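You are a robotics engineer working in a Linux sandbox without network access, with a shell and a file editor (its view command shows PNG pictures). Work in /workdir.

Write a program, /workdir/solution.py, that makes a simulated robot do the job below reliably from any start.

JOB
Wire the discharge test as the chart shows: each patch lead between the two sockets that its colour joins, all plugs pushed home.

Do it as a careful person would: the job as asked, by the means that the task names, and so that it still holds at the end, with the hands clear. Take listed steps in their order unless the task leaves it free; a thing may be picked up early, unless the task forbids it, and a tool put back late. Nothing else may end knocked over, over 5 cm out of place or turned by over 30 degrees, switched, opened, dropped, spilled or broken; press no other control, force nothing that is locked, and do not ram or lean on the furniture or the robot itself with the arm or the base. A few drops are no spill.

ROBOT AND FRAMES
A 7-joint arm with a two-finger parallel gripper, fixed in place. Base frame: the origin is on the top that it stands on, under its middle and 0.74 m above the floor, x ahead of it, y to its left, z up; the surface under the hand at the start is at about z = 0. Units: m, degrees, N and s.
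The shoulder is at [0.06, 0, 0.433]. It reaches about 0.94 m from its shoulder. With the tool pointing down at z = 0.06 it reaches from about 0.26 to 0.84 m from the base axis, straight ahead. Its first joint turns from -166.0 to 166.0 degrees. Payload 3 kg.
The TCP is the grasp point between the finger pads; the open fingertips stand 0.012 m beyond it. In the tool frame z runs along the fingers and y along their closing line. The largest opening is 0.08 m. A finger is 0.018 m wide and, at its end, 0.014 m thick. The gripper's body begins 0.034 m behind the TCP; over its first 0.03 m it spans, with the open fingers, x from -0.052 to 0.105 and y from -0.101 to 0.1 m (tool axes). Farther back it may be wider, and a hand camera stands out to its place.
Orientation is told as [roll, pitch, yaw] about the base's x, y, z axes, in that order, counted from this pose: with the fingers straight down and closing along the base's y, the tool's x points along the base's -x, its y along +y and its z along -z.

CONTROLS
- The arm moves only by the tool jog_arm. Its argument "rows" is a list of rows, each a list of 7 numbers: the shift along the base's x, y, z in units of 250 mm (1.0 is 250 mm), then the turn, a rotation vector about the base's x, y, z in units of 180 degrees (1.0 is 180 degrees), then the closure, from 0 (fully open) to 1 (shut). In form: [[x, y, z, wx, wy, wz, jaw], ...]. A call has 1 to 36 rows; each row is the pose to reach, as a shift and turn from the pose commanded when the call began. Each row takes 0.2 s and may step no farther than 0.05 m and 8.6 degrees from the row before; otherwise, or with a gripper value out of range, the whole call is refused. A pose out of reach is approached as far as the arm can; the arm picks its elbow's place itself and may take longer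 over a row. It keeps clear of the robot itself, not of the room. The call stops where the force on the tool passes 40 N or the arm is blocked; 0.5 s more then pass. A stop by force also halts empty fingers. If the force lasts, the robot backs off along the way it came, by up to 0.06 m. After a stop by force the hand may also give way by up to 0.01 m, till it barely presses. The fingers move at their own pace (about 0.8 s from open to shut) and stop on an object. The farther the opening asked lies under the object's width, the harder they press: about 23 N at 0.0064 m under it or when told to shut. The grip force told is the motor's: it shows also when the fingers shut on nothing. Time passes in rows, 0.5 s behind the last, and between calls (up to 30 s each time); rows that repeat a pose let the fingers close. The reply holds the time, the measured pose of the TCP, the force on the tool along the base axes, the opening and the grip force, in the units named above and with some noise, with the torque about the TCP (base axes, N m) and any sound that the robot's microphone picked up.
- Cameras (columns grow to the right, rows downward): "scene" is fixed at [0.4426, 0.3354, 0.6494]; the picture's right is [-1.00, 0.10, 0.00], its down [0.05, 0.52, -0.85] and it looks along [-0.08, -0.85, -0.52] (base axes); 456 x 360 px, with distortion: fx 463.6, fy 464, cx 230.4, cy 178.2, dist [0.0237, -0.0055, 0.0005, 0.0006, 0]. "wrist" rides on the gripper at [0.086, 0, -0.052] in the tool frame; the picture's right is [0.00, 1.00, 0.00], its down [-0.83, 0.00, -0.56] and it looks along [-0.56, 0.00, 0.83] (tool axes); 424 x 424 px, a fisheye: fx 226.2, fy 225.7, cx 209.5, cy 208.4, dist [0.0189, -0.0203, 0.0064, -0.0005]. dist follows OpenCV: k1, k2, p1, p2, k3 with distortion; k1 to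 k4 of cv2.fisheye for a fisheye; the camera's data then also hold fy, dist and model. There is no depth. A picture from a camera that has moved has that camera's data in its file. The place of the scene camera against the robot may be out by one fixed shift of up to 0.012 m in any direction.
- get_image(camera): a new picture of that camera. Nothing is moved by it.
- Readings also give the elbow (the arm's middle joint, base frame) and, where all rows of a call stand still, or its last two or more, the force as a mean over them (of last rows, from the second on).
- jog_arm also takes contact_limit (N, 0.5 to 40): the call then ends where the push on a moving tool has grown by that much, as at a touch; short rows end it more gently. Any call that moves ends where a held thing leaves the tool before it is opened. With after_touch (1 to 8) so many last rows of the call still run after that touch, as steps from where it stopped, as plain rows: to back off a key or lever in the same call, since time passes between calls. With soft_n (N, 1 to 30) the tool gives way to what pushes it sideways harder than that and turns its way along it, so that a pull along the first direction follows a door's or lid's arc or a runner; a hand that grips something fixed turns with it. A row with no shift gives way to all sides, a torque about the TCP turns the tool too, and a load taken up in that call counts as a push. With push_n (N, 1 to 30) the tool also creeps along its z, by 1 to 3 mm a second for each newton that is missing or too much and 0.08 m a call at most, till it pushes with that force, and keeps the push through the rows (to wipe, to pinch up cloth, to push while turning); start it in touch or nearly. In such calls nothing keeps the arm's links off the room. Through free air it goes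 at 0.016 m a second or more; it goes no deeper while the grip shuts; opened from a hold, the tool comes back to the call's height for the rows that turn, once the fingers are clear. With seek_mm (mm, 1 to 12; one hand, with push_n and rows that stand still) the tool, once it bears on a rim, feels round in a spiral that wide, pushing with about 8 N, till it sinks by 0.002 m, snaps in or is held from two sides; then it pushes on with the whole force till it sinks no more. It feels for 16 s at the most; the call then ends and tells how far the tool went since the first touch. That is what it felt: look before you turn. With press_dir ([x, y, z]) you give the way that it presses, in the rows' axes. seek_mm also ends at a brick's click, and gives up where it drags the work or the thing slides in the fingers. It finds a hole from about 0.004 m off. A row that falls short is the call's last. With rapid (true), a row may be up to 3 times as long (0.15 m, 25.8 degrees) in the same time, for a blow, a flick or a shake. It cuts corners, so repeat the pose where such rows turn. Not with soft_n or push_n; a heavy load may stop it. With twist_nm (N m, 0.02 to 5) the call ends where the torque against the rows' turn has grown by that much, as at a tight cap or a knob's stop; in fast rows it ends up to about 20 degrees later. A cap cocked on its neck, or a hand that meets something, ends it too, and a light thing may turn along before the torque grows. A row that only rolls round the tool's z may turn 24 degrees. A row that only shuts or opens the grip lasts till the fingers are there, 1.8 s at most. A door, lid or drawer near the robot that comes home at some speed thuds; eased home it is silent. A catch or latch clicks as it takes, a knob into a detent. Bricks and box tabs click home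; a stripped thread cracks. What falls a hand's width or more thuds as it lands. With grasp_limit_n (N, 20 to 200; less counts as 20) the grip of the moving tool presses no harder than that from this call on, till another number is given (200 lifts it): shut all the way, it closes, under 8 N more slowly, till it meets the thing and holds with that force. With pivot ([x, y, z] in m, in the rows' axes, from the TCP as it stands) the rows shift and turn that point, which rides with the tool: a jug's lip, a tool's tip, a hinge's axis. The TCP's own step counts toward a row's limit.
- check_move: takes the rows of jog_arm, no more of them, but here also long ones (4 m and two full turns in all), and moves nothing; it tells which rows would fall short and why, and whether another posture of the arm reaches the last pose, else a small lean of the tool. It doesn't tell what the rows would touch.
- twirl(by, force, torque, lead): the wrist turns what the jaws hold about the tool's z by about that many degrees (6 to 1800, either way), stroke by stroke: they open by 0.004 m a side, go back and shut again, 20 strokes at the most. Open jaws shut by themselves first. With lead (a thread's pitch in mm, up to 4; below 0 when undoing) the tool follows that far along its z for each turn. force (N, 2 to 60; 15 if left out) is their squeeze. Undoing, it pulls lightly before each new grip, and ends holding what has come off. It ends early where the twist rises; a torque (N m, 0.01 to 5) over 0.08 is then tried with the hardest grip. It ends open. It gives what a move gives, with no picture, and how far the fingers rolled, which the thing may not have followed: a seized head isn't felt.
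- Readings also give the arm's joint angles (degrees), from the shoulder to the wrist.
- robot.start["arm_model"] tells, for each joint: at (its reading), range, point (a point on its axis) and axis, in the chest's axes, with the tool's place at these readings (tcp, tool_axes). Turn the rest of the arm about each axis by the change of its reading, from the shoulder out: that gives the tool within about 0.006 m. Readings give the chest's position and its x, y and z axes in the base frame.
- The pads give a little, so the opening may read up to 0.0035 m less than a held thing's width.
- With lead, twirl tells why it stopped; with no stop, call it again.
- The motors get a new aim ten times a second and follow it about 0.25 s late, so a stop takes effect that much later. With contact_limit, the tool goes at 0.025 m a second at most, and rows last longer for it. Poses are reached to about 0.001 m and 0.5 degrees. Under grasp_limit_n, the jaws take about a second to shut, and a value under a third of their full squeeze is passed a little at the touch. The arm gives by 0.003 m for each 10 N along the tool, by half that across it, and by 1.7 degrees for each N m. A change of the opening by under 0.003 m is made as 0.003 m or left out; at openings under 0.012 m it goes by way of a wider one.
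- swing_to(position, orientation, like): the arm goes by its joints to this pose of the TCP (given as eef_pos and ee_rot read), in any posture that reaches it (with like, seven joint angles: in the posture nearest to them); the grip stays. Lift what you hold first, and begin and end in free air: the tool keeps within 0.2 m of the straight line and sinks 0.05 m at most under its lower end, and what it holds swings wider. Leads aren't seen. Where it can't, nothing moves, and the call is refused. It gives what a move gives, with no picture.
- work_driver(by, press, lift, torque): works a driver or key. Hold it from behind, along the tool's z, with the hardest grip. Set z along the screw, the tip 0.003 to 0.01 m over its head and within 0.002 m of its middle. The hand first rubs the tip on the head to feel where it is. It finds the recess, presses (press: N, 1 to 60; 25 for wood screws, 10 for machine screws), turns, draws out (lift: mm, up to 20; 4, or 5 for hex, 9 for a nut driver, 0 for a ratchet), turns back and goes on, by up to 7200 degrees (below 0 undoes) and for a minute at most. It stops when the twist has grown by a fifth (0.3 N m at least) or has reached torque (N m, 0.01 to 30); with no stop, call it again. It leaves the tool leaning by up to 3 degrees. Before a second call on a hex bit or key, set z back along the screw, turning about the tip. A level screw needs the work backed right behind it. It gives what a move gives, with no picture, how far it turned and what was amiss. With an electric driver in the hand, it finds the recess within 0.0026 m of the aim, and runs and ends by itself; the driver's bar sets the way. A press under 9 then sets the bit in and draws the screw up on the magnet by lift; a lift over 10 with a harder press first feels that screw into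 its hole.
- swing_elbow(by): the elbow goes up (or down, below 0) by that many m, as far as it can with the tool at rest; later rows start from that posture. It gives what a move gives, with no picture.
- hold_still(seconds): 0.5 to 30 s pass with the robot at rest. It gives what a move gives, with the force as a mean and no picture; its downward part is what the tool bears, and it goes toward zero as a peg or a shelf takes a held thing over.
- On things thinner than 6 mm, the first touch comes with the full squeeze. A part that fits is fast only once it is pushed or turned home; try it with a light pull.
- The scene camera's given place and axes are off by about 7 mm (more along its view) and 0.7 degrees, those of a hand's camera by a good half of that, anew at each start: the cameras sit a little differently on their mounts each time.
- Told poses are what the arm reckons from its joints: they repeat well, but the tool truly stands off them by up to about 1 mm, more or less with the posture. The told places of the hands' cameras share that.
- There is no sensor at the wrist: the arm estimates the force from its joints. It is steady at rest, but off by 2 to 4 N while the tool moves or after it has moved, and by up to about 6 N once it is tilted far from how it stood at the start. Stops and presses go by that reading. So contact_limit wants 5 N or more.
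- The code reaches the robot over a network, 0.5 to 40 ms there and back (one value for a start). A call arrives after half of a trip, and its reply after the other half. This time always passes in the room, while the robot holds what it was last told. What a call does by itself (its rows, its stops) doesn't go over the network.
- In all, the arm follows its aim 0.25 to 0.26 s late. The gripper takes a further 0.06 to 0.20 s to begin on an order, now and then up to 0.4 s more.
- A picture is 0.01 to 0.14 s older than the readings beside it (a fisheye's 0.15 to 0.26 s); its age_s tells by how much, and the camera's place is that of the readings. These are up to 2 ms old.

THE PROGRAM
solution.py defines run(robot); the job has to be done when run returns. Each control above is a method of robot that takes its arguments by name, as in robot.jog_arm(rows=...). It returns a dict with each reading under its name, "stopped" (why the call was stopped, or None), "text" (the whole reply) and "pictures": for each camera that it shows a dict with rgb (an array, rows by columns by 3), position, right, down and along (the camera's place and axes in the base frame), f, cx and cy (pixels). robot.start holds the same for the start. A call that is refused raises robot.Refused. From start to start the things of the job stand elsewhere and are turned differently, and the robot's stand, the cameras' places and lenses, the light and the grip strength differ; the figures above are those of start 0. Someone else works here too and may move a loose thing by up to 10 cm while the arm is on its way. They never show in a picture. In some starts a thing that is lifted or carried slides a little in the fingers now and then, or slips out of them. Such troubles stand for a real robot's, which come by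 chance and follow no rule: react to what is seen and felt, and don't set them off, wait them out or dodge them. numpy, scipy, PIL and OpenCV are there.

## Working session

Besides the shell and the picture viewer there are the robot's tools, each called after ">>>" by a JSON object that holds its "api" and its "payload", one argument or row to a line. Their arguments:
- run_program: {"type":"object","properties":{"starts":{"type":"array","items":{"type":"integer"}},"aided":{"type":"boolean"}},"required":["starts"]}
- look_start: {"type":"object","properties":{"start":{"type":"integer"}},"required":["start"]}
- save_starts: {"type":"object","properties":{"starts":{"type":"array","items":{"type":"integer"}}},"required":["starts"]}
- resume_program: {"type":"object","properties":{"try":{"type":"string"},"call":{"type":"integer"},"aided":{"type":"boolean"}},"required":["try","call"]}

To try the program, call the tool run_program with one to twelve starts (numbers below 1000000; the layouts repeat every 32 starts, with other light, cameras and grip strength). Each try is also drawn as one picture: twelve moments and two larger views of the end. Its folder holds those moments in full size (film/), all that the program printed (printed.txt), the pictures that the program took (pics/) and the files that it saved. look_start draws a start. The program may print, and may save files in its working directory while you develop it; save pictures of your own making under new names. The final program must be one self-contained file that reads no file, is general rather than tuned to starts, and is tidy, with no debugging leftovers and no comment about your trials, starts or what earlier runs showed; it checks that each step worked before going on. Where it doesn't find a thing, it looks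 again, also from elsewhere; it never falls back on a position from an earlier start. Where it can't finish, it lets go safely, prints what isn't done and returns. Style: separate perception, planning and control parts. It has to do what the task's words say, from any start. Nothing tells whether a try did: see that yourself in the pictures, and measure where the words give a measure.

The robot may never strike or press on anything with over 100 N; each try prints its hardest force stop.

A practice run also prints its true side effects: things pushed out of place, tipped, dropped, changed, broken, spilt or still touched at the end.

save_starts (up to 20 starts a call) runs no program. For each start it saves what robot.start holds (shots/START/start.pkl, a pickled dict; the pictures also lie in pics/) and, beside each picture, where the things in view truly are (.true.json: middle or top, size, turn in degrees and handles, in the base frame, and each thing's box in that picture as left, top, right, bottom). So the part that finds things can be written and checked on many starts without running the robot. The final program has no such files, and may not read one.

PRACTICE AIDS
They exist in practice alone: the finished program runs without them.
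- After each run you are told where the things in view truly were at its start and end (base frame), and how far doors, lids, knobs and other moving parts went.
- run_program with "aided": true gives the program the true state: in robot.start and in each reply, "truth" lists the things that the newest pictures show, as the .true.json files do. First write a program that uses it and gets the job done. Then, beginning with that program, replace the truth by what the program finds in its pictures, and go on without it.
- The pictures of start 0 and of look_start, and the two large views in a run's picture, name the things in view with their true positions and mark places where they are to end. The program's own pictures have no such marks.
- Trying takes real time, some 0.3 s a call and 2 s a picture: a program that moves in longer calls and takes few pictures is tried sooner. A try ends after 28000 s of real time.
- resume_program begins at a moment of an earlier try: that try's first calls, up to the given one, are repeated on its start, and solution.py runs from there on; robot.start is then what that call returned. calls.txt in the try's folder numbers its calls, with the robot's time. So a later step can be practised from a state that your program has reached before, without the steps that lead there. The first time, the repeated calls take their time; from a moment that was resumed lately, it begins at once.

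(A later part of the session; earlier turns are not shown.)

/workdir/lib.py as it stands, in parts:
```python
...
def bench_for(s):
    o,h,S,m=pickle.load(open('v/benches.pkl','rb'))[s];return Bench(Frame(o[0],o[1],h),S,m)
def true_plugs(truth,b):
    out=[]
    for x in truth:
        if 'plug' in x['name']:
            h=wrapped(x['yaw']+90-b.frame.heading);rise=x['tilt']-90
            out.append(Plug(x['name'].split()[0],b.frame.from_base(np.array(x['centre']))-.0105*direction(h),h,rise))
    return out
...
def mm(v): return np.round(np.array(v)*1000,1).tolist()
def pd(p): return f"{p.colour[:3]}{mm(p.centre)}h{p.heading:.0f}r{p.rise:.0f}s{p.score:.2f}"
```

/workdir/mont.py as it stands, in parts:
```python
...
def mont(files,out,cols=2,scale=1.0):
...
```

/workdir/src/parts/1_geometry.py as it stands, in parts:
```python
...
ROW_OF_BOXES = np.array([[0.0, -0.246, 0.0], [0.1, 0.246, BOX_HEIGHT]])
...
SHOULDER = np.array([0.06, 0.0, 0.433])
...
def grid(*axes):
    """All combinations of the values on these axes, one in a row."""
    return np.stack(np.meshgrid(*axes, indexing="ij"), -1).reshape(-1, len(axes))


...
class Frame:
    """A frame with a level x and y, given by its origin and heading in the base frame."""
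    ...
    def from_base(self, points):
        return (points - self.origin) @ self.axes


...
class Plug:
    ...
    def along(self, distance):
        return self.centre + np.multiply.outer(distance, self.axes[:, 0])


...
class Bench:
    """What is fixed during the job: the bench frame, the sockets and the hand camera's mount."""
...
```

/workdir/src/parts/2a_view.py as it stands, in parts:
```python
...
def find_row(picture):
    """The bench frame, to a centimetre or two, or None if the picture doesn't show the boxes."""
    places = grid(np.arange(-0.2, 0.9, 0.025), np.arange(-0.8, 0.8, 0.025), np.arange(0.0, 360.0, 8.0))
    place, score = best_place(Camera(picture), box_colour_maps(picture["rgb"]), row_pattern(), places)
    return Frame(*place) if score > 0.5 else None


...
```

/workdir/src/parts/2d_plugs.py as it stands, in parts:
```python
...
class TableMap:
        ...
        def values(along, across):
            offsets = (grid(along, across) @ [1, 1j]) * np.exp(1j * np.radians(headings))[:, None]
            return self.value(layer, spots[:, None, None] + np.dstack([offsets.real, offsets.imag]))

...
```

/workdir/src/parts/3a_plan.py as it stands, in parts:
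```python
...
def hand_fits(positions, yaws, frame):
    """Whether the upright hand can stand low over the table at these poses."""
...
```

View /workdir/start0/pics/000_scene.png

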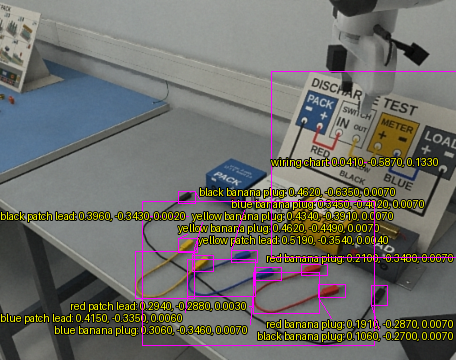

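```bash
cd /workdir && ls shots/0 shots/0/pics && python3 -c "
import json
d=json.load(open('shots/0/pics/000_scene.true.json'))
print(type(d)); 
for x in (d if isinstance(d,list) else d.get('things',d)): print(x)
" | cut -c1-330; python3 -c "import matplotlib; print(matplotlib.__version__)"; nproc; cat mont.py
```

```text
shots/0:
pics
start.pkl

shots/0/pics:
000_scene.json
000_scene.png
000_scene.true.json
000_wrist.json
000_wrist.png
000_wrist.true.json
<class 'dict'>
{'name': 'red patch lead', 'centre': [0.294, -0.288, 0.003], 'corners': [[0.24, -0.338, 0.007], [0.343, -0.294, 0.002], [0.329, -0.251, 0.002], [0.221, -0.277, 0.007]], 'top_z': 0.007, 'box': [253, 272, 319, 313]}
{'name': 'red banana plug', 'centre': [0.21, -0.348, 0.007], 'size': [0.013, 0.013, 0.05], 'yaw': 107.0, 'tilt': 90, 'foot_top_z': [0.0, 0.013], 'box': [301, 264, 327, 275]}
{'name': 'red banana plug', 'centre': [0.191, -0.287, 0.007], 'size': [0.013, 0.013, 0.05], 'yaw': 107.0, 'tilt': 90, 'foot_top_z': [0.0, 0.013], 'box': [318, 284, 345, 297]}
{'name': 'yellow patch lead', 'centre': [0.519, -0.354, 0.004], 'corners': [[0.484, -0.425, 0.007], [0.568, -0.34, 0.002], [0.538, -0.306, 0.002], [0.456, -0.368, 0.007]], 'top_z': 0.007, 'box': [135, 251, 194, 298]}
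{'name': 'yellow banana plug', 'centre': [0.462, -0.449, 0.007], 'size': [0.013, 0.013, 0.05], 'yaw': 138.0, 'tilt': 89, 'foot_top_z': [0.0, 0.014], 'box': [178, 238, 197, 252]}
{'name': 'yellow banana plug', 'centre': [0.434, -0.391, 0.007], 'size': [0.013, 0.013, 0.05], 'yaw': 136.0, 'tilt': 90, 'foot_top_z': [0.0, 0.013], 'box': [192, 255, 213, 271]}
{'name': 'blue patch lead', 'centre': [0.415, -0.335, 0.006], 'corners': [[0.374, -0.39, 0.007], [0.465, -0.339, 0.007], [0.447, -0.298, 0.008], [0.336, -0.335, 0.007]], 'top_z': 0.008, 'box': [187, 259, 255, 296]}
{'name': 'blue banana plug', 'centre': [0.345, -0.402, 0.007], 'size': [0.013, 0.013, 0.05], 'yaw': 112.0, 'tilt': 90, 'foot_top_z': [0.0, 0.013], 'box': [231, 250, 257, 262]}
{'name': 'blue banana plug', 'centre': [0.306, -0.346, 0.007], 'size': [0.013, 0.013, 0.05], 'yaw': 109.0, 'tilt': 90, 'foot_top_z': [0.0, 0.013], 'box': [254, 267, 281, 280]}
{'name': 'black patch lead', 'centre': [0.396, -0.343, 0.002], 'corners': [[0.129, -0.248, 0.007], [0.485, -0.612, 0.007], [0.566, -0.513, 0.002], [0.24, -0.171, 0.002]], 'top_z': 0.007, 'box': [142, 201, 374, 345]}
{'name': 'black banana plug', 'centre': [0.106, -0.27, 0.007], 'size': [0.013, 0.013, 0.05], 'yaw': 134.0, 'tilt': 90, 'foot_top_z': [0.0, 0.013], 'box': [371, 285, 387, 305]}
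{'name': 'black banana plug', 'centre': [0.462, -0.635, 0.007], 'size': [0.013, 0.013, 0.05], 'yaw': 134.0, 'tilt': 90, 'foot_top_z': [0.0, 0.013], 'box': [178, 191, 195, 203]}
{'name': 'wiring chart', 'centre': [0.041, -0.587, 0.133], 'size': [0.42, 0.193, 0.265], 'yaw': 131.0, 'tilt': 0, 'foot_top_z': [0.0, 0.265], 'box': [271, 71, 463, 257]}
2
import sys,cv2,numpy as np
def mont(files,out,cols=2,scale=1.0):
    ims=[cv2.imread(f) if isinstance(f,str) else f for f in files]
    ims=[cv2.resize(i,None,fx=scale,fy=scale,interpolation=cv2.INTER_CUBIC) for i in ims]
    h=max(i.shape[0] for i in ims);w=max(i.shape[1] for i in ims)
    rows=(len(ims)+cols-1)//cols
    M=np.zeros((rows*h,cols*w,3),np.uint8)
    for k,i in enumerate(ims):
        M[k//cols*h:k//cols*h+i.shape[0],k%cols*w:k%cols*w+i.shape[1]]=i
    cv2.imwrite(out,M)
if __name__=='__main__':
    mont(sys.argv[4:],sys.argv[1],int(sys.argv[2]),float(sys.argv[3]))Traceback (most recent call last):
  File "<string>", line 1, in <module>
    import matplotlib; print(matplotlib.__version__)
    ^^^^^^^^^^^^^^^^^
ModuleNotFoundError: No module named 'matplotlib'
```

```bash
cd /workdir && cat runs/016_start7/log.txt | cut -c1-260 | head -120
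```

```text
[25 t32 p12] wiring {'red': [1, 2], 'yellow': [3, 4], 'blue': [5, 6], 'black': [0, 7]}
[31 t39 p15] survey 3 red[-61, -138, 8]h-6 red[-68, -202, 7]h-7 yel[-109, 210, 7]h10 yel[-98, 147, 8]h10 blu[-89, 8, 8]h5 blu[-94, 72, 8]h5 bla[-110, -242, 6]h-2 bla[-90, 269, 6]h-2
[31 t39 p15] STEP blu[-89, 8, 8]h5 s0.98 grasp [-91, 8] y5 o25 c0.0 -> [-137, -94] y0 cost 2.1 J [47, 41, 1]
[40 t54 p16]    ! ['stopped in row 7: the force on the tool changed by as much as was aske'] [-137, -94, 18] [-2. -1.  4.] 0.0122
[48 t65 p19] survey 3 red[-68, -202, 7]h-7 red[-61, -138, 8]h-6 yel[-108, 210, 8]h10 yel[-98, 147, 9]h9 blu[-130, -97, 8]h-25 blu[-98, 58, 8]h28 bla[-110, -242, 7]h-2 bla[-90, 268, 7]h-1
[48 t65 p19] STEP blu[-98, 58, 8]h28 s0.97 grasp [-99, 57] y28 o25 c0.0 -> [-192, -31] y0 cost 1.0 J [5, 33, -7]
[65 t92 p23] survey 3 red[-68, -202, 8]h-7 red[-61, -138, 8]h-6 yel[-109, 210, 8]h10 yel[-98, 147, 9]h9 blu[-139, -94, 9]h9 blu[-188, -31, 8]h13 bla[-110, -241, 7]h-2 bla[-90, 268, 8]h-1
[65 t92 p23] STEP yel[-98, 147, 9]h9 s0.98 grasp [-100, 146] y9 o25 c0.0 -> [-112, 31] y0 cost 4.4 J [11, 38, 3]
[82 t118 p27] survey 3 red[-68, -201, 8]h-7 red[-61, -138, 8]h-6 yel[-109, 29, 9]h-19 yel[-105, 202, 8]h41 blu[-139, -94, 9]h9 blu[-188, -31, 8]h13 bla[-110, -241, 8]h-3 bla[-91, 269, 6]h-2
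[82 t118 p27] STEP yel[-105, 202, 8]h41 s0.97 grasp [-107, 200] y41 o25 c0.0 -> [-112, 94] y0 cost 3.1 J [15, 38, 12]
[99 t144 p31] survey 3 red[-69, -202, 9]h-7 red[-62, -138, 8]h-6 yel[-110, 30, 8]h-9 yel[-112, 93, 8]h-1 blu[-139, -94, 8]h9 blu[-188, -31, 8]h13 bla[-111, -241, 8]h-2 bla[-91, 270, 5]h-2
[99 t144 p31] STEP bla[-91, 270, 5]h-2 s0.94 grasp [-93, 270] y-2 o25 c0.0 -> socket 0 cost 1.0 J [15, 38, 20]
[108 t160 p33]   held [ 1.7 -0.9 -9.8] r12.0 h0.3 s0.94 guess [  1.7   0.  -10.1] true [-1.   0.5 -9.6] 12 0
[108 t160 p33] PRINT Setback: the plug lies badly in the fingers
[111 t164 p33]    ! ['stopped in row 6: the force on the tool changed by as much as was aske'] [-86, 250, 22] [-1. -3.  4.] 0.0122
[119 t175 p36] survey 3 red[-68, -202, 8]h-7 red[-62, -138, 10]h-6 yel[-110, 30, 10]h-9 yel[-112, 93, 10]h-1 blu[-139, -94, 10]h9 blu[-188, -31, 10]h13 bla[-110, -241, 7]h-2 bla[-84, 246, 9]h-2
[119 t175 p36] STEP bla[-84, 246, 9]h-2 s0.95 grasp [-86, 246] y-2 o25 c0.0 -> socket 0 cost 1.0 J [12, 36, 35]
[128 t190 p38]   held [ 2.6 -0.8 -9.1] r0.0 h0.3 s0.95 guess [ 2.6  0.  -9.7] true [-1.3  0.1 -9.3] 0 0
[134 t200 p38]   slide True [14.  -0.  -0.4] [-4.  1. -1.] roll0 pitch0
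[148 t215 p38]    ! ['heard: snap'] [-41, 218, 47] [-17.  -8.   6.] 0.009
[157 t227 p41] survey 3 red[-61, -138, 9]h-6 red[-68, -201, 8]h-7 yel[-110, 30, 9]h-9 yel[-111, 93, 8]h-1 blu[-139, -94, 9]h9 blu[-188, -31, 9]h13 bla[-111, -241, 8]h-3
[157 t227 p41] STEP yel[-110, 30, 9]h-9 s0.98 grasp [-112, 30] y-9 o25 c0.0 -> socket 4 cost 2.1 J [10, 33, 34]
[166 t242 p43]   held [ 2.1 -1.1 -8.9] r0.0 h-0.8 s0.96 guess [ 2.1  0.  -9.6] true [-0.8 -0.4 -9.3] 0 0
[172 t251 p43]   slide True [13.9 -0.2  0. ] [-5. -2. -1.] roll0 pitch0
[184 t264 p43]    ! ['heard: snap'] [-40, -32, 45] [-13.  -3.   4.] 0.0083
[193 t276 p46] survey 3 red[-61, -138, 8]h-6 red[-68, -202, 8]h-7 yel[-104, 87, 8]h49 blu[-139, -94, 8]h9 blu[-188, -31, 8]h13 bla[-110, -242, 6]h-3
[193 t276 p46] STEP yel[-104, 87, 8]h49 s0.97 grasp [-105, 85] y49 o25 c0.2 -> socket 3 cost 1.2 J [12, 29, 4]
[202 t292 p48]   held [ 1.4 -0.5 -8.2] r0.0 h1.3 s0.97 guess [ 1.4  0.  -9.3] true [-0.9  0.4 -9.7] 0 0
[208 t301 p48]   slide True [13.8  0.4  0.3] [-6.  1.  3.] roll0 pitch0
[220 t315 p48]    ! ['heard: snap'] [-41, 33, 44] [-13.  -3.   1.] 0.0083
[229 t327 p51] survey 3 red[-68, -202, 8]h-7 red[-61, -138, 8]h-6 blu[-139, -94, 9]h9 blu[-188, -31, 8]h13 bla[-111, -241, 7]h-2
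[229 t327 p51] STEP red[-61, -138, 8]h-6 s1.00 grasp [-63, -138] y-6 o25 c0.0 -> [-137, -156] y0 cost 4.4 J [10, 30, 12]
[241 t348 p52]    SWING [ 10. -26. -15. 166. -11.  39.  95.]
[247 t356 p55] survey 3 red[-77, -201, 7]h9 red[-132, -154, 8]h1 blu[-139, -94, 8]h9r2 blu[-188, -31, 8]h13 bla[-111, -242, 6]h-2
[247 t356 p55] STEP red[-77, -201, 7]h9 s0.99 grasp [-79, -201] y9 o25 c0.0 -> [-217, -219] y0 cost 3.0 J [15, 40, -16]
[256 t372 p56]    ! ['stopped in row 7: the force on the tool changed by as much as was aske'] [-216, -219, 18] [-4. -1.  3.] 0.0122
[259 t378 p56]    ! ["ed as far as the arm can: row 7 (row 7: the arm would meet the robot's body; short by 0.021 m and 0.0 degrees)"] [-216, -219, 256] [-2. -1.  1.] 0.0799
[259 t382 p56]    SWING [ 144.   51. -113.  173.   62.   54.   63.]
[265 t393 p59] survey 3 red[-141, -153, 8]h-5 red[-209, -225, 7]h-14r-3 blu[-139, -94, 9]h9 blu[-188, -31, 8]h13 bla[-111, -241, 7]h-3
[265 t393 p59] STEP bla[-111, -241, 7]h-3 s0.99 grasp [-113, -241] y-3 o25 c0.0 -> socket 7 cost 1.0 J [113, 63, -31]
[274 t408 p61]   held [ 2.1 -0.9 -9.4] r0.0 h-0.4 s0.99 guess [ 2.1  0.  -9.6] true [ -0.1   0.4 -10. ] 0 0
[280 t418 p61]   slide True [14.7 -0.3 -0.2] [-8.  2. -0.] roll0 pitch0
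[291 t430 p61]    ! ['heard: snap'] [-41, -218, 44] [-10.  -0.   3.] 0.0083
[295 t440 p61]    SWING [ 108.   58. -119.  169.   56.   64.   29.]
[301 t451 p64] survey 3 red[-139, -151, 8]h-17 red[-124, -226, 8]h-34r-3 blu[-139, -93, 9]h11 blu[-184, -30, 9]h23
[301 t451 p64] STEP red[-139, -151, 8]h-17 s1.00 grasp [-141, -150] y-17 o25 c0.0 -> [-192, -156] y0 cost 1.4 J [119, 56, -33]
[318 t477 p68] survey 3 red[-184, -152, 8]h6 red[-124, -226, 7]h-25r-6 blu[-139, -94, 8]h17 blu[-184, -30, 8]h23
[318 t477 p68] STEP blu[-139, -94, 8]h17 s0.97 grasp [-141, -95] y17 o25 c0.0 -> [-87, -156] y0 cost 3.7 J [20, 49, -17]
[335 t504 p72] survey 3 red[-184, -152, 8]h7 red[-124, -226, 6]h-23r-6 blu[-85, -157, 8]h-0 blu[-184, -30, 8]h25
[335 t504 p72] STEP blu[-184, -30, 8]h25 s0.93 grasp [-186, -31] y25 o25 c0.0 -> socket 5 cost 2.1 J [21, 47, -17]
[344 t518 p74]   held [ 1.7 -0.9 -8.3] r0.0 h-0.1 s0.90 guess [ 1.7  0.  -9.3] true [-0.3 -0.  -8.9] 1 0
[350 t527 p74]   slide True [13.1  0.1 -0.3] [-6. -0. -2.] roll0 pitch0
[362 t541 p74]    ! ['heard: snap'] [-41, -92, 45] [-13.  -2.   3.] 0.0083
[371 t553 p77] survey 3 red[-170, -132, 8]h20 red[-124, -227, 7]h-19r-7 blu[-85, -161, 8]h6
[371 t553 p77] STEP red[-170, -132, 8]h20 s0.96 grasp [-172, -132] y20 o25 c0.2 -> [-192, -62] y0 cost 8.5 J [24, 50, -1]
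[380 t567 p78]    ! ['stopped in row 7: the force on the tool changed by as much as was aske'] [-192, -64, 18] [ 0. -4.  7.] 0.0122
[388 t579 p81] survey 3 red[-145, -206, 7]h-21 red[-183, -63, 12]h28 blu[-195, -143, 7]h-94
[388 t579 p81] STEP blu[-195, -143, 7]h-94 s0.97 grasp [-195, -141] y86 o25 c0.2 -> [-190, -125] y180 cost 3.5 J [34, 56, -13]
[406 t612 p85] survey 3 red[-145, -206, 7]h-20 red[-200, -41, 9]h47 blu[-177, -136, 8]h-29
[406 t612 p85] STEP blu[-177, -136, 8]h-29 s0.97 grasp [-179, -135] y-29 o25 c0.0 -> socket 6 cost 1.0 J [13, 43, -14]
[415 t626 p87]   held [ 2.  -0.9 -7.6] r0.0 h-0.9 s0.91 guess [ 2.  0. -8.] true [-3.1  0.2 -7.4] -3 0
[421 t636 p87]   slide True [13.4 -0.1 -0.1] [-8.  1.  2.] roll0 pitch0
[433 t650 p87]    ! ['heard: snap'] [-41, -157, 45] [-12.   0.   3.] 0.009
[442 t661 p90] survey 3 red[-145, -206, 8]h-20 red[-200, -41, 9]h47
[442 t661 p90] STEP red[-145, -206, 8]h-20 s0.99 grasp [-147, -206] y-20 o25 c0.2 -> [-192, -94] y0 cost 6.6 J [14, 48, -14]
[451 t678 p91]    ! ['stopped in row 7: the force on the tool changed by as much as was aske'] [-192, -93, 16] [-1. -2.  2.] 0.0122
[459 t689 p94] survey 3 red[-192, -95, 8]h3 red[-205, -36, 8]h7
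[459 t689 p94] STEP red[-205, -36, 8]h7 s0.97 grasp [-207, -36] y7 o25 c0.0 -> [-192, 62] y0 cost 5.3 J [27, 48, -28]
[476 t714 p98] survey 3 red[-188, -85, 8]h-34 red[-191, 61, 9]h4
[476 t714 p98] STEP red[-188, -85, 8]h-34 s0.99 grasp [-190, -84] y-34 o25 c0.0 -> [-192, 0] y0 cost 4.2 J [24, 45, 5]
[493 t740 p102] survey 3 red[-191, 60, 9]h6 red[-193, -1, 8]h1
[493 t740 p102] STEP red[-191, 60, 9]h6 s0.99 grasp [-193, 60] y6 o25 c0.0 -> [-162, 156] y0 cost 3.2 J [17, 51, -3]
[510 t765 p106] survey 3 red[-162, 156, 8]h1 red[-186, 8, 8]h-41
[510 t765 p106] STEP red[-186, 8, 8]h-41 s0.98 grasp [-187, 10] y-41 o25 c0.0 -> socket 2 cost 2.1 J [15, 38, 15]
[519 t780 p108]   held [ 2.1 -0.8 -9.2] r0.0 h-0.6 s0.97 guess [ 2.1  0.  -8.9] true [-2.1  0.2 -9. ] 0 0
[525 t789 p108]   slide True [14.4  0.1 -0.5] [-5.  1.  1.] roll0 pitch0
[538 t803 p108]    ! ['heard: snap'] [-41, 93, 45] [-15.  -1.   5.] 0.0083
[547 t815 p111] survey 3 red[-143, 171, 8]h58
[547 t815 p111] STEP red[-143, 171, 8]h58 s0.99 grasp [-144, 169] y58 o25 c0.2 -> socket 1 cost 1.2 J [18, 44, 12]
[556 t830 p113]   held [ 1.8 -1.  -8.1] r0.0 h1.2 s0.98 guess [ 1.8  0.  -9. ] true [-1.1  0.  -8.2] 4 1
[562 t840 p113]   slide True [11.2 -0.2 -1.6] [-10.   0.  -1.] roll0 pitch0
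[577 t856 p113]    ! ['heard: snap'] [-41, 159, 46] [-19.  -5.   5.] 0.0086
[588 t869 p117] gaps {0: 0.3, 1: -0.3, 2: 0.0, 3: -0.5, 4: -0.1, 5: 0.1, 6: -0.4, 7: 0.5}
[589 t874 p117] PRINT All leads are wired as the chart shows.
[589 t874 p117] truth red[-19, 158, 36]h0 red[-18, 93, 36]h0 yel[-18, 33, 36]h0 yel[-18, -32, 36]h0 blu[-18, -91, 36]h0 blu[-18, -157, 36]h1 bla[-19, -217, 36]h0 bla[-19, 218, 36]h0
```

```bash
cd /workdir && cat >> lib.py <<'EOF'
def any_bench(s):
    B=pickle.load(open('v/benches.pkl','rb'))
    if s in B: return bench_for(s)
    f=glob.glob(f'runs/017_start{s}/bench.pkl')
    if f:
        o,h,S,m=pickle.load(open(f[0],'rb'));return Bench(Frame(o[0],o[1],h),S,m)
    st=pickle.load(open(f'shots/{s}/start.pkl','rb'));return Bench(find_row(st['pictures']['scene']))
def start_truth(s):
    out={}
    for c in ('scene','wrist'):
        d=json.load(open(f'shots/{s}/pics/000_{c}.true.json'))
        for x in d.get('things',d): out[(x['name'],tuple(x['centre']))]=x
    return list(out.values())
EOF
cat > t_lay.py <<'EOF'
exec(open('lib.py').read())
ims=[]
COL={'red':(0,0,220),'yellow':(0,190,220),'blue':(220,80,0),'black':(0,0,0)}
for s in range(16):
    b=any_bench(s);T=start_truth(s);P=true_plugs(T,b)
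    im=np.full((300,480,3),235,np.uint8);px=lambda p:(int(240-p[1]*480),int(60-p[0]*480))
    cv2.rectangle(im,px(ROW_OF_BOXES[0]),px(ROW_OF_BOXES[1]),(150,150,150),-1)
    c=[b.frame.from_base(np.array([x,y,0])) for x,y in((-.19,-.135),(.16,-.135),(.16,.215),(-.19,.215))]
    cv2.fillPoly(im,[np.array([px(p) for p in c])],(120,120,120))
    sh=b.frame.from_base(SHOULDER);cv2.circle(im,px(sh),3,(0,0,255),-1)
    g=grid(np.arange(-.4,.1,.01),np.arange(-.48,.48,.01),[.016])
    for p in g[hand_fits(g,0.0,b.frame)]: cv2.circle(im,px(p),1,(120,220,120),-1)
    for x in T:
        if 'lead' in x['name']:
            cv2.polylines(im,[np.array([px(b.frame.from_base(np.array(p))) for p in x['corners']])],False,COL[x['name'].split()[0]],1)
    for p in P: cv2.line(im,px(p.along(-.016)),px(p.along(.016)),COL[p.colour],5);cv2.line(im,px(p.centre),px(p.along(.036)),COL[p.colour],1)
    cv2.putText(im,f"{s} h{b.frame.heading:.0f} sh{mm(sh[:2])}",(5,292),0,.45,(0,0,0),1)
    ims.append(im)
    print(s,round(b.frame.heading),mm(sh[:2]),[pd(p) for p in P if p.colour=='black'])
mont(ims,'v/a.png',4,1)
EOF
python3 t_lay.py
```

```text
0 225 [-196.8, -459.2] ['bla[-48.4, -235.9, 7.0]h-1r0s0.00', 'bla[-40.9, 273.9, 7.0]h-1r0s0.00']
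1 315 [-122.3, -467.9] ['bla[11.8, -317.3, 7.0]h10r0s0.00', 'bla[-81.3, 184.0, 7.0]h10r0s0.00']
2 315 [-11.7, -556.4] ['bla[-184.7, -320.6, 7.0]h-14r0s0.00', 'bla[-60.0, 173.9, 7.0]h-15r0s0.00']
3 225 [-198.0, -459.1] ['bla[-112.1, -288.3, 7.0]h1r0s0.00', 'bla[-122.2, 221.6, 7.0]h1r0s0.00']
4 315 [37.3, -508.7] ['bla[-148.9, -225.1, 7.0]h-7r0s0.00', 'bla[-53.6, 278.2, 7.0]h-7r0s0.00']
5 315 [-63.4, -506.9] ['bla[-185.9, -214.9, 7.0]h-15r0s0.00', 'bla[-52.8, 277.2, 7.0]h-15r0s0.00']
6 314 [1.7, -551.9] ['bla[-49.8, -243.7, 7.0]h7r0s0.00', 'bla[-115.0, 262.5, 7.0]h7r0s0.00']
7 270 [-155.2, -488.7] ['bla[-113.0, -240.3, 7.0]h-2r0s0.00', 'bla[-92.7, 269.7, 7.0]h-2r0s0.00']
8 315 [-15.3, -540.3] ['bla[-87.1, -236.5, 7.0]h10r0s0.00', 'bla[-172.7, 266.5, 7.0]h10r0s0.00']
9 315 [-63.7, -556.4] ['bla[-118.5, -262.0, 7.0]h3r0s0.00', 'bla[-147.7, 247.1, 7.0]h3r0s0.00']
10 316 [-73.5, -510.6] ['bla[-73.3, -331.4, 7.0]h1r0s0.00', 'bla[-84.6, 178.6, 7.0]h1r0s0.00']
11 315 [-111.2, -507.1] ['bla[-64.2, -197.4, 7.0]h-4r0s0.00', 'bla[-39.9, 311.5, 7.0]h-3r0s0.00']
12 315 [-13.5, -506.7] ['bla[-52.5, -202.3, 7.0]h2r0s0.00', 'bla[-70.8, 307.6, 7.0]h2r0s0.00']
13 270 [-155.6, -440.8] ['bla[-63.8, -282.1, 7.0]h12r0s0.00', 'bla[-164.6, 218.0, 7.0]h12r0s0.00']
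14 270 [-153.8, -441.1] ['bla[-176.2, -237.1, 7.0]h-11r0s0.00', 'bla[-81.5, 263.9, 7.0]h-11r0s0.00']
15 315 [-63.3, -457.4] ['bla[-60.3, -196.8, 7.0]h-6r0s0.00', 'bla[-7.2, 310.2, 7.0]h-6r0s0.00']
```

View /workdir/v/a.png

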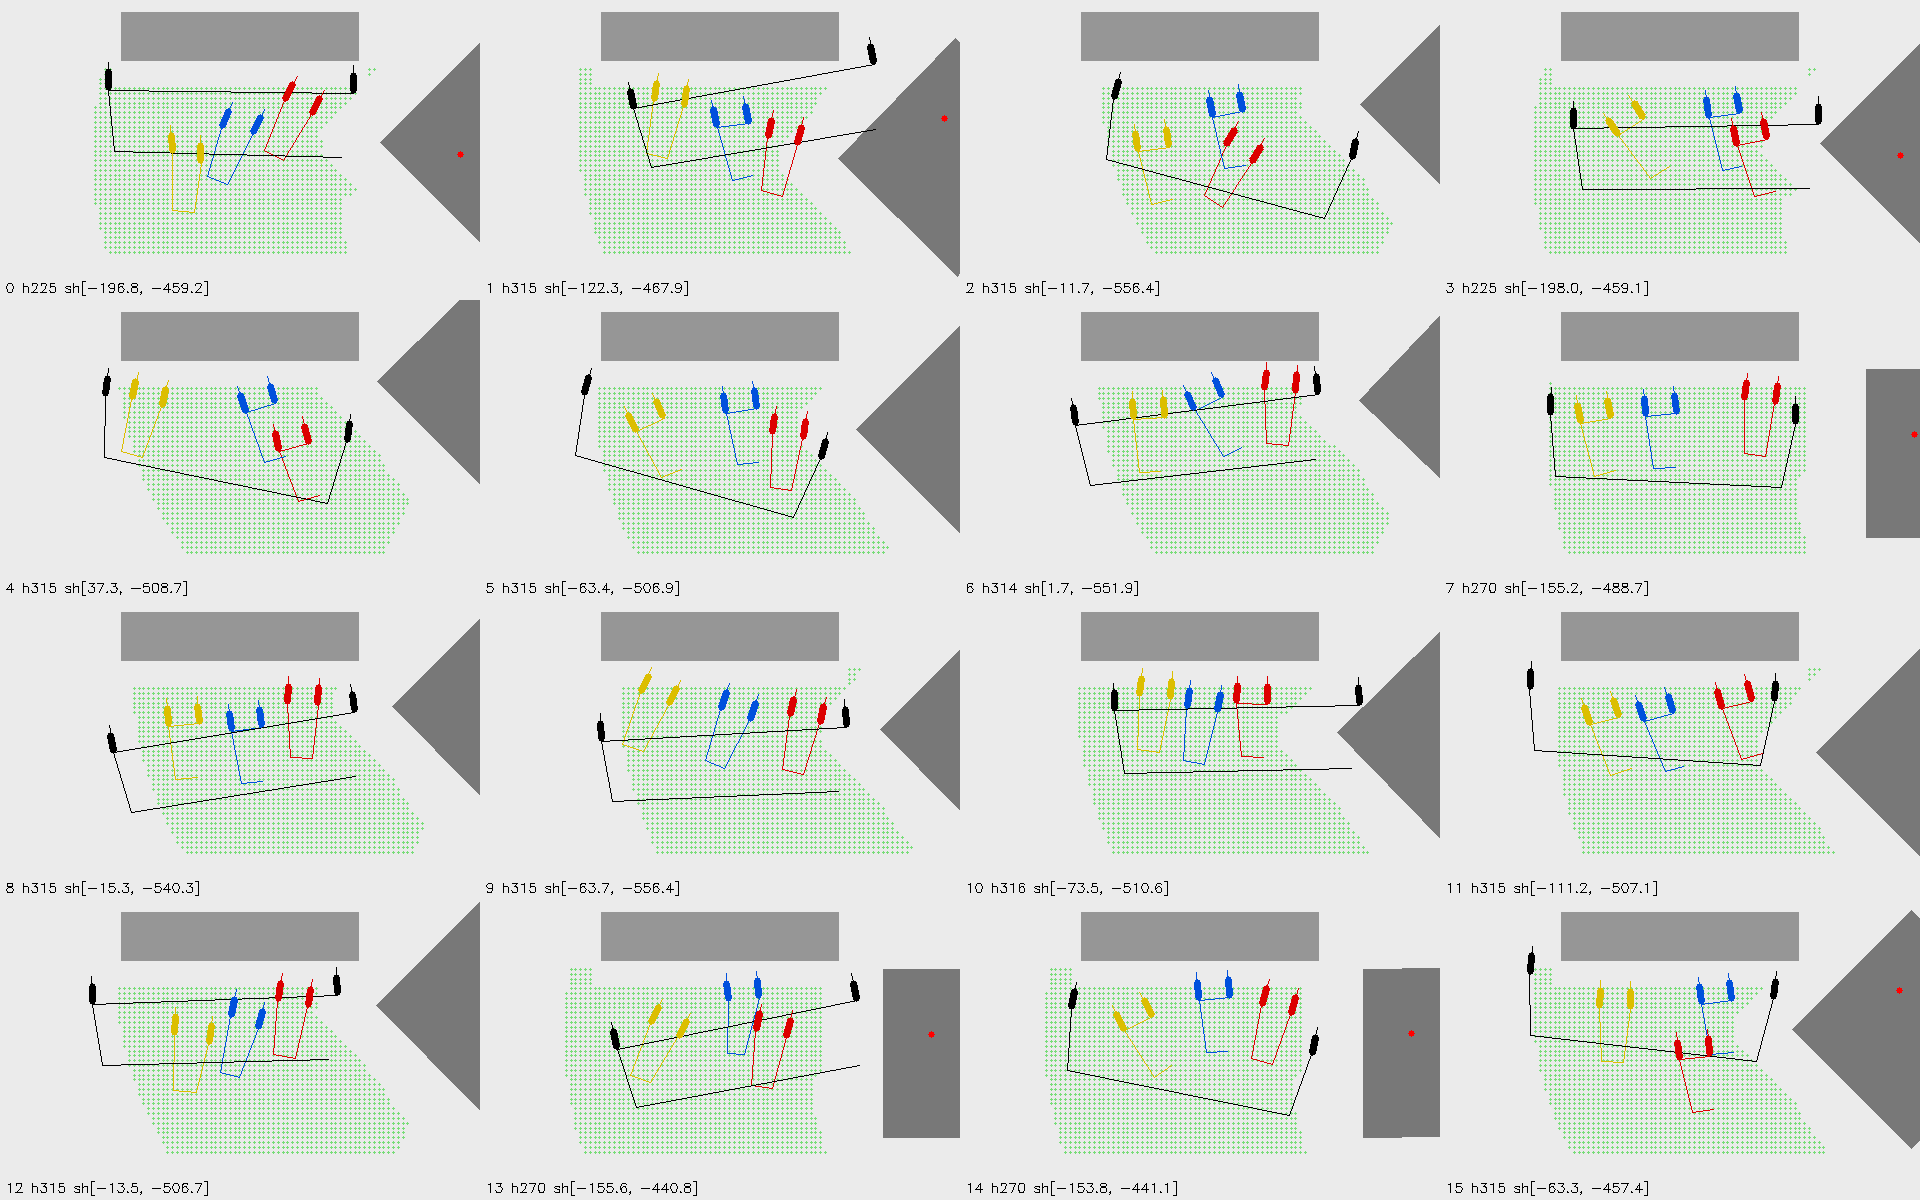

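```bash
cd /workdir && cat runs/017_start4/printed.txt | cut -c1-900; ls runs/017_start4; cat runs/016_start0/log.txt | cut -c1-240 | head -20;  cat runs/016_start5/log.txt | cut -c1-240 | head -12
```

```text
['stopped', 'text', 'would fall short', 'truth', 'pictures'] would fall short: row 3 (row 3: the arm would meet the robot's body; short by 0.027 m and 0.0 degrees; no clear posture reaches the last pose from here; it does with the tool turned by [-11.0, 11.0, 0.0] degrees about the base axes)
shoulder [ 0.037 -0.509  0.433] 315
-0.02 -5; -0.04 -15; -0.06 -15; -0.09 -5; -0.145 0; 
bench.pkl
calls.txt
film
film.png
pics
printed.txt
solution.py
[25 t34 p12] wiring {'red': [1, 2], 'yellow': [3, 4], 'blue': [5, 6], 'black': [0, 7]}
[26 t36 p12]    SWING [  1.   5. -63. 140. -51.  38. 115.]
[32 t44 p15] survey 3 red[-95, -159, 6]h-28 red[-65, -102, 6]h-28 yel[-173, 144, 7]h3 yel[-195, 83, 7]h1 blu[-123, 32, 6]h-23 blu[-135, -36, 6]h-26 bla[-41, 276, 5]h-1 bla[-46, -235, 5]h-0
[32 t44 p15] STEP bla[-41, 276, 5]h-1 s0.94 grasp [-43, 276] y-1 o25 c0.0 -> socket 0 cost 1.0 J [63, 51, 1]
[41 t61 p17]   held [  2.5   1.2 -10. ] r0.0 h-0.9 s0.97 guess [ 2.5  0.  -9.5] true [ 2.2 -0.  -9.6] 0 0
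[47 t71 p17]   slide True [13.9 -0.1 -1. ] [-3. -3. -2.] roll0 pitch0
[61 t86 p17]    ! ['heard: snap'] [-40, 218, 45] [-15.  -4.   4.] 0.009
[70 t97 p20] survey 3 red[-95, -159, 6]h-28 red[-65, -102, 7]h-27 yel[-179, 143, 7]h1 yel[-195, 82, 7]h1 blu[-123, 31, 7]h-23 blu[-135, -36, 7]h-26 bla[-47, -235, 5]h0
[70 t97 p20] STEP bla[-47, -235, 5]h0 s0.97 grasp [-186, -222] y-34 o16 c1.3 -> [-238, -29] y-34 CORD cost 3.6 J [10, 30, 33]
[87 t130 p24] survey 3 red[-65, -102, 7]h-28 red[-95, -157, 7]h-27r5 yel[-189, 78, 8]h5 yel[-176, 135, 7]h-1 blu[-122, 31, 9]h-20r2 blu[-132, -34, 12]h-24r4 bla[95, -313, 6]h-38r4   BAD bla[95, -313, 6]h-38r4s0.90 true bla[-36, 102, 29]h118
[87 t130 p24] STEP bla[95, -313, 6]h-38r4 s0.90 grasp [-138, -105] y104 o16 c2.6 -> [-263, 112] y104 CORD cost 4.1 J [39, 50, -33]
[89 t136 p25] PRINT Setback: the cord isn't where it was seen
[108 t160 p34] survey 9 red[-65, -102, 7]h-27r2 red[-95, -158, 7]h-28r2 yel[-176, 135, 7]h-1r2 yel[-188, 78, 7]h3r3 blu[-122, 31, 7]h-22 blu[-133, -27, 7]h-18 bla[-42, -474, 6]h0   BAD bla[-42, -474, 6]h0s0.00 true bla[-132, -187, 7]h63
[108 t160 p34] STEP bla[-42, -474, 6]h0 s0.00 grasp [-231, -228] y-29 o16 c2.7 -> [-231, 22] y-29 CORD cost 4.2 J [29, 49, -4]
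[110 t171 p35] PRINT Setback: the cord isn't where it was seen
[112 t172 p35]    ! [' as the arm can: row 7 (row 7: joint 5, 6 at its end (1 is at the shoulder); short by 0.011 m and 0.0 degrees)'] [-232, -229, 267] [ 1. -1. -1.] 0.0796
[112 t175 p35]    SWING [-159.   11.  129.  155.  164.  -33.  -31.]
[130 t200 p44] survey 9 red[-65, -102, 6]h-27r2 red[-95, -159, 6]h-28r2 yel[-188, 78, 8]h2r2 yel[-176, 135, 7]h-2r2 blu[-122, 31, 7]h-24 blu[-135, -24, 7]h-18 bla[-131, -184, 3]h61r-3
[130 t200 p44] STEP bla[-131, -184, 3]h61r-3 s0.95 grasp [-129, -181] y71 o28 c0.4 -> socket 7 cost 1.4 J [129, 164, -33]
[138 t219 p45]    ! ["ed as far as the arm can: row 1 (row 1: the arm would meet the robot's body; short by 0.003 m and 0.0 degrees)"] [-145, -217, 64] [-1. -0. -1.] 0.0123
[25 t31 p12] wiring {'red': [1, 2], 'yellow': [3, 4], 'blue': [5, 6], 'black': [0, 7]}
[31 t38 p15] survey 3 red[-130, -113, 6]h-8 red[-140, -177, 5]h-9 yel[-100, 125, 7]h25 yel[-127, 183, 7]h26 blu[-88, -11, 7]h9 blu[-78, -74, 7]h8 bla[-50, 276, 5]h-14 bla[-182, -217, 4]h-15   BAD bla[-182, -217, 4]h-15s0.92 true bla[-186, -
[31 t38 p15] STEP bla[-182, -217, 4]h-15 s0.92 grasp [-184, -217] y-25 o28 c0.1 -> socket 7 cost 1.1 J [49, 41, 1]
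[39 t52 p16]    ! ["ed as far as the arm can: row 1 (row 1: the arm would meet the robot's body; short by 0.008 m and 0.0 degrees)"] [-145, -218, 70] [-1.  2. -0.] 0.0121
[40 t53 p16]    ! ["ed as far as the arm can: row 1 (row 1: the arm would meet the robot's body; short by 0.012 m and 0.0 degrees)"] [-145, -218, 70] [-1.  2.  0.] 0.0121
[40 t54 p16] PRINT Setback: the arm didn't reach its aim
[51 t68 p19] survey 3 red[-140, -177, 5]h-9 red[-131, -113, 6]h-8 yel[-127, 183, 6]h26 yel[-100, 125, 7]h25 blu[-87, -11, 7]h9 blu[-78, -74, 7]h9 bla[-50, 276, 6]h-14 bla[-213, -128, 4]h7
[51 t68 p19] STEP bla[-213, -128, 4]h7 s0.87 grasp [-215, -129] y7 o25 c0.0 -> socket 7 cost 1.0 J [22, 54, -22]
[59 t83 p20]    ! ["ed as far as the arm can: row 1 (row 1: the arm would meet the robot's body; short by 0.008 m and 0.0 degrees)"] [-145, -217, 70] [ 1.  1. -0.] 0.0121
[60 t84 p20]    ! ["ed as far as the arm can: row 1 (row 1: the arm would meet the robot's body; short by 0.012 m and 0.0 degrees)"] [-145, -217, 70] [ 1.  1. -0.] 0.0121
[60 t85 p20] PRINT Setback: the arm didn't reach its aim
[83 t113 p29] survey 9 red[-141, -177, 5]h-9 red[-131, -114, 6]h-8r3 yel[-100, 125, 7]h25r2 yel[-127, 183, 7]h26 blu[-78, -74, 6]h9 blu[-87, -11, 6]h9 bla[-50, 275, 6]h-15 bla[-213, -129, 4]h6
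```

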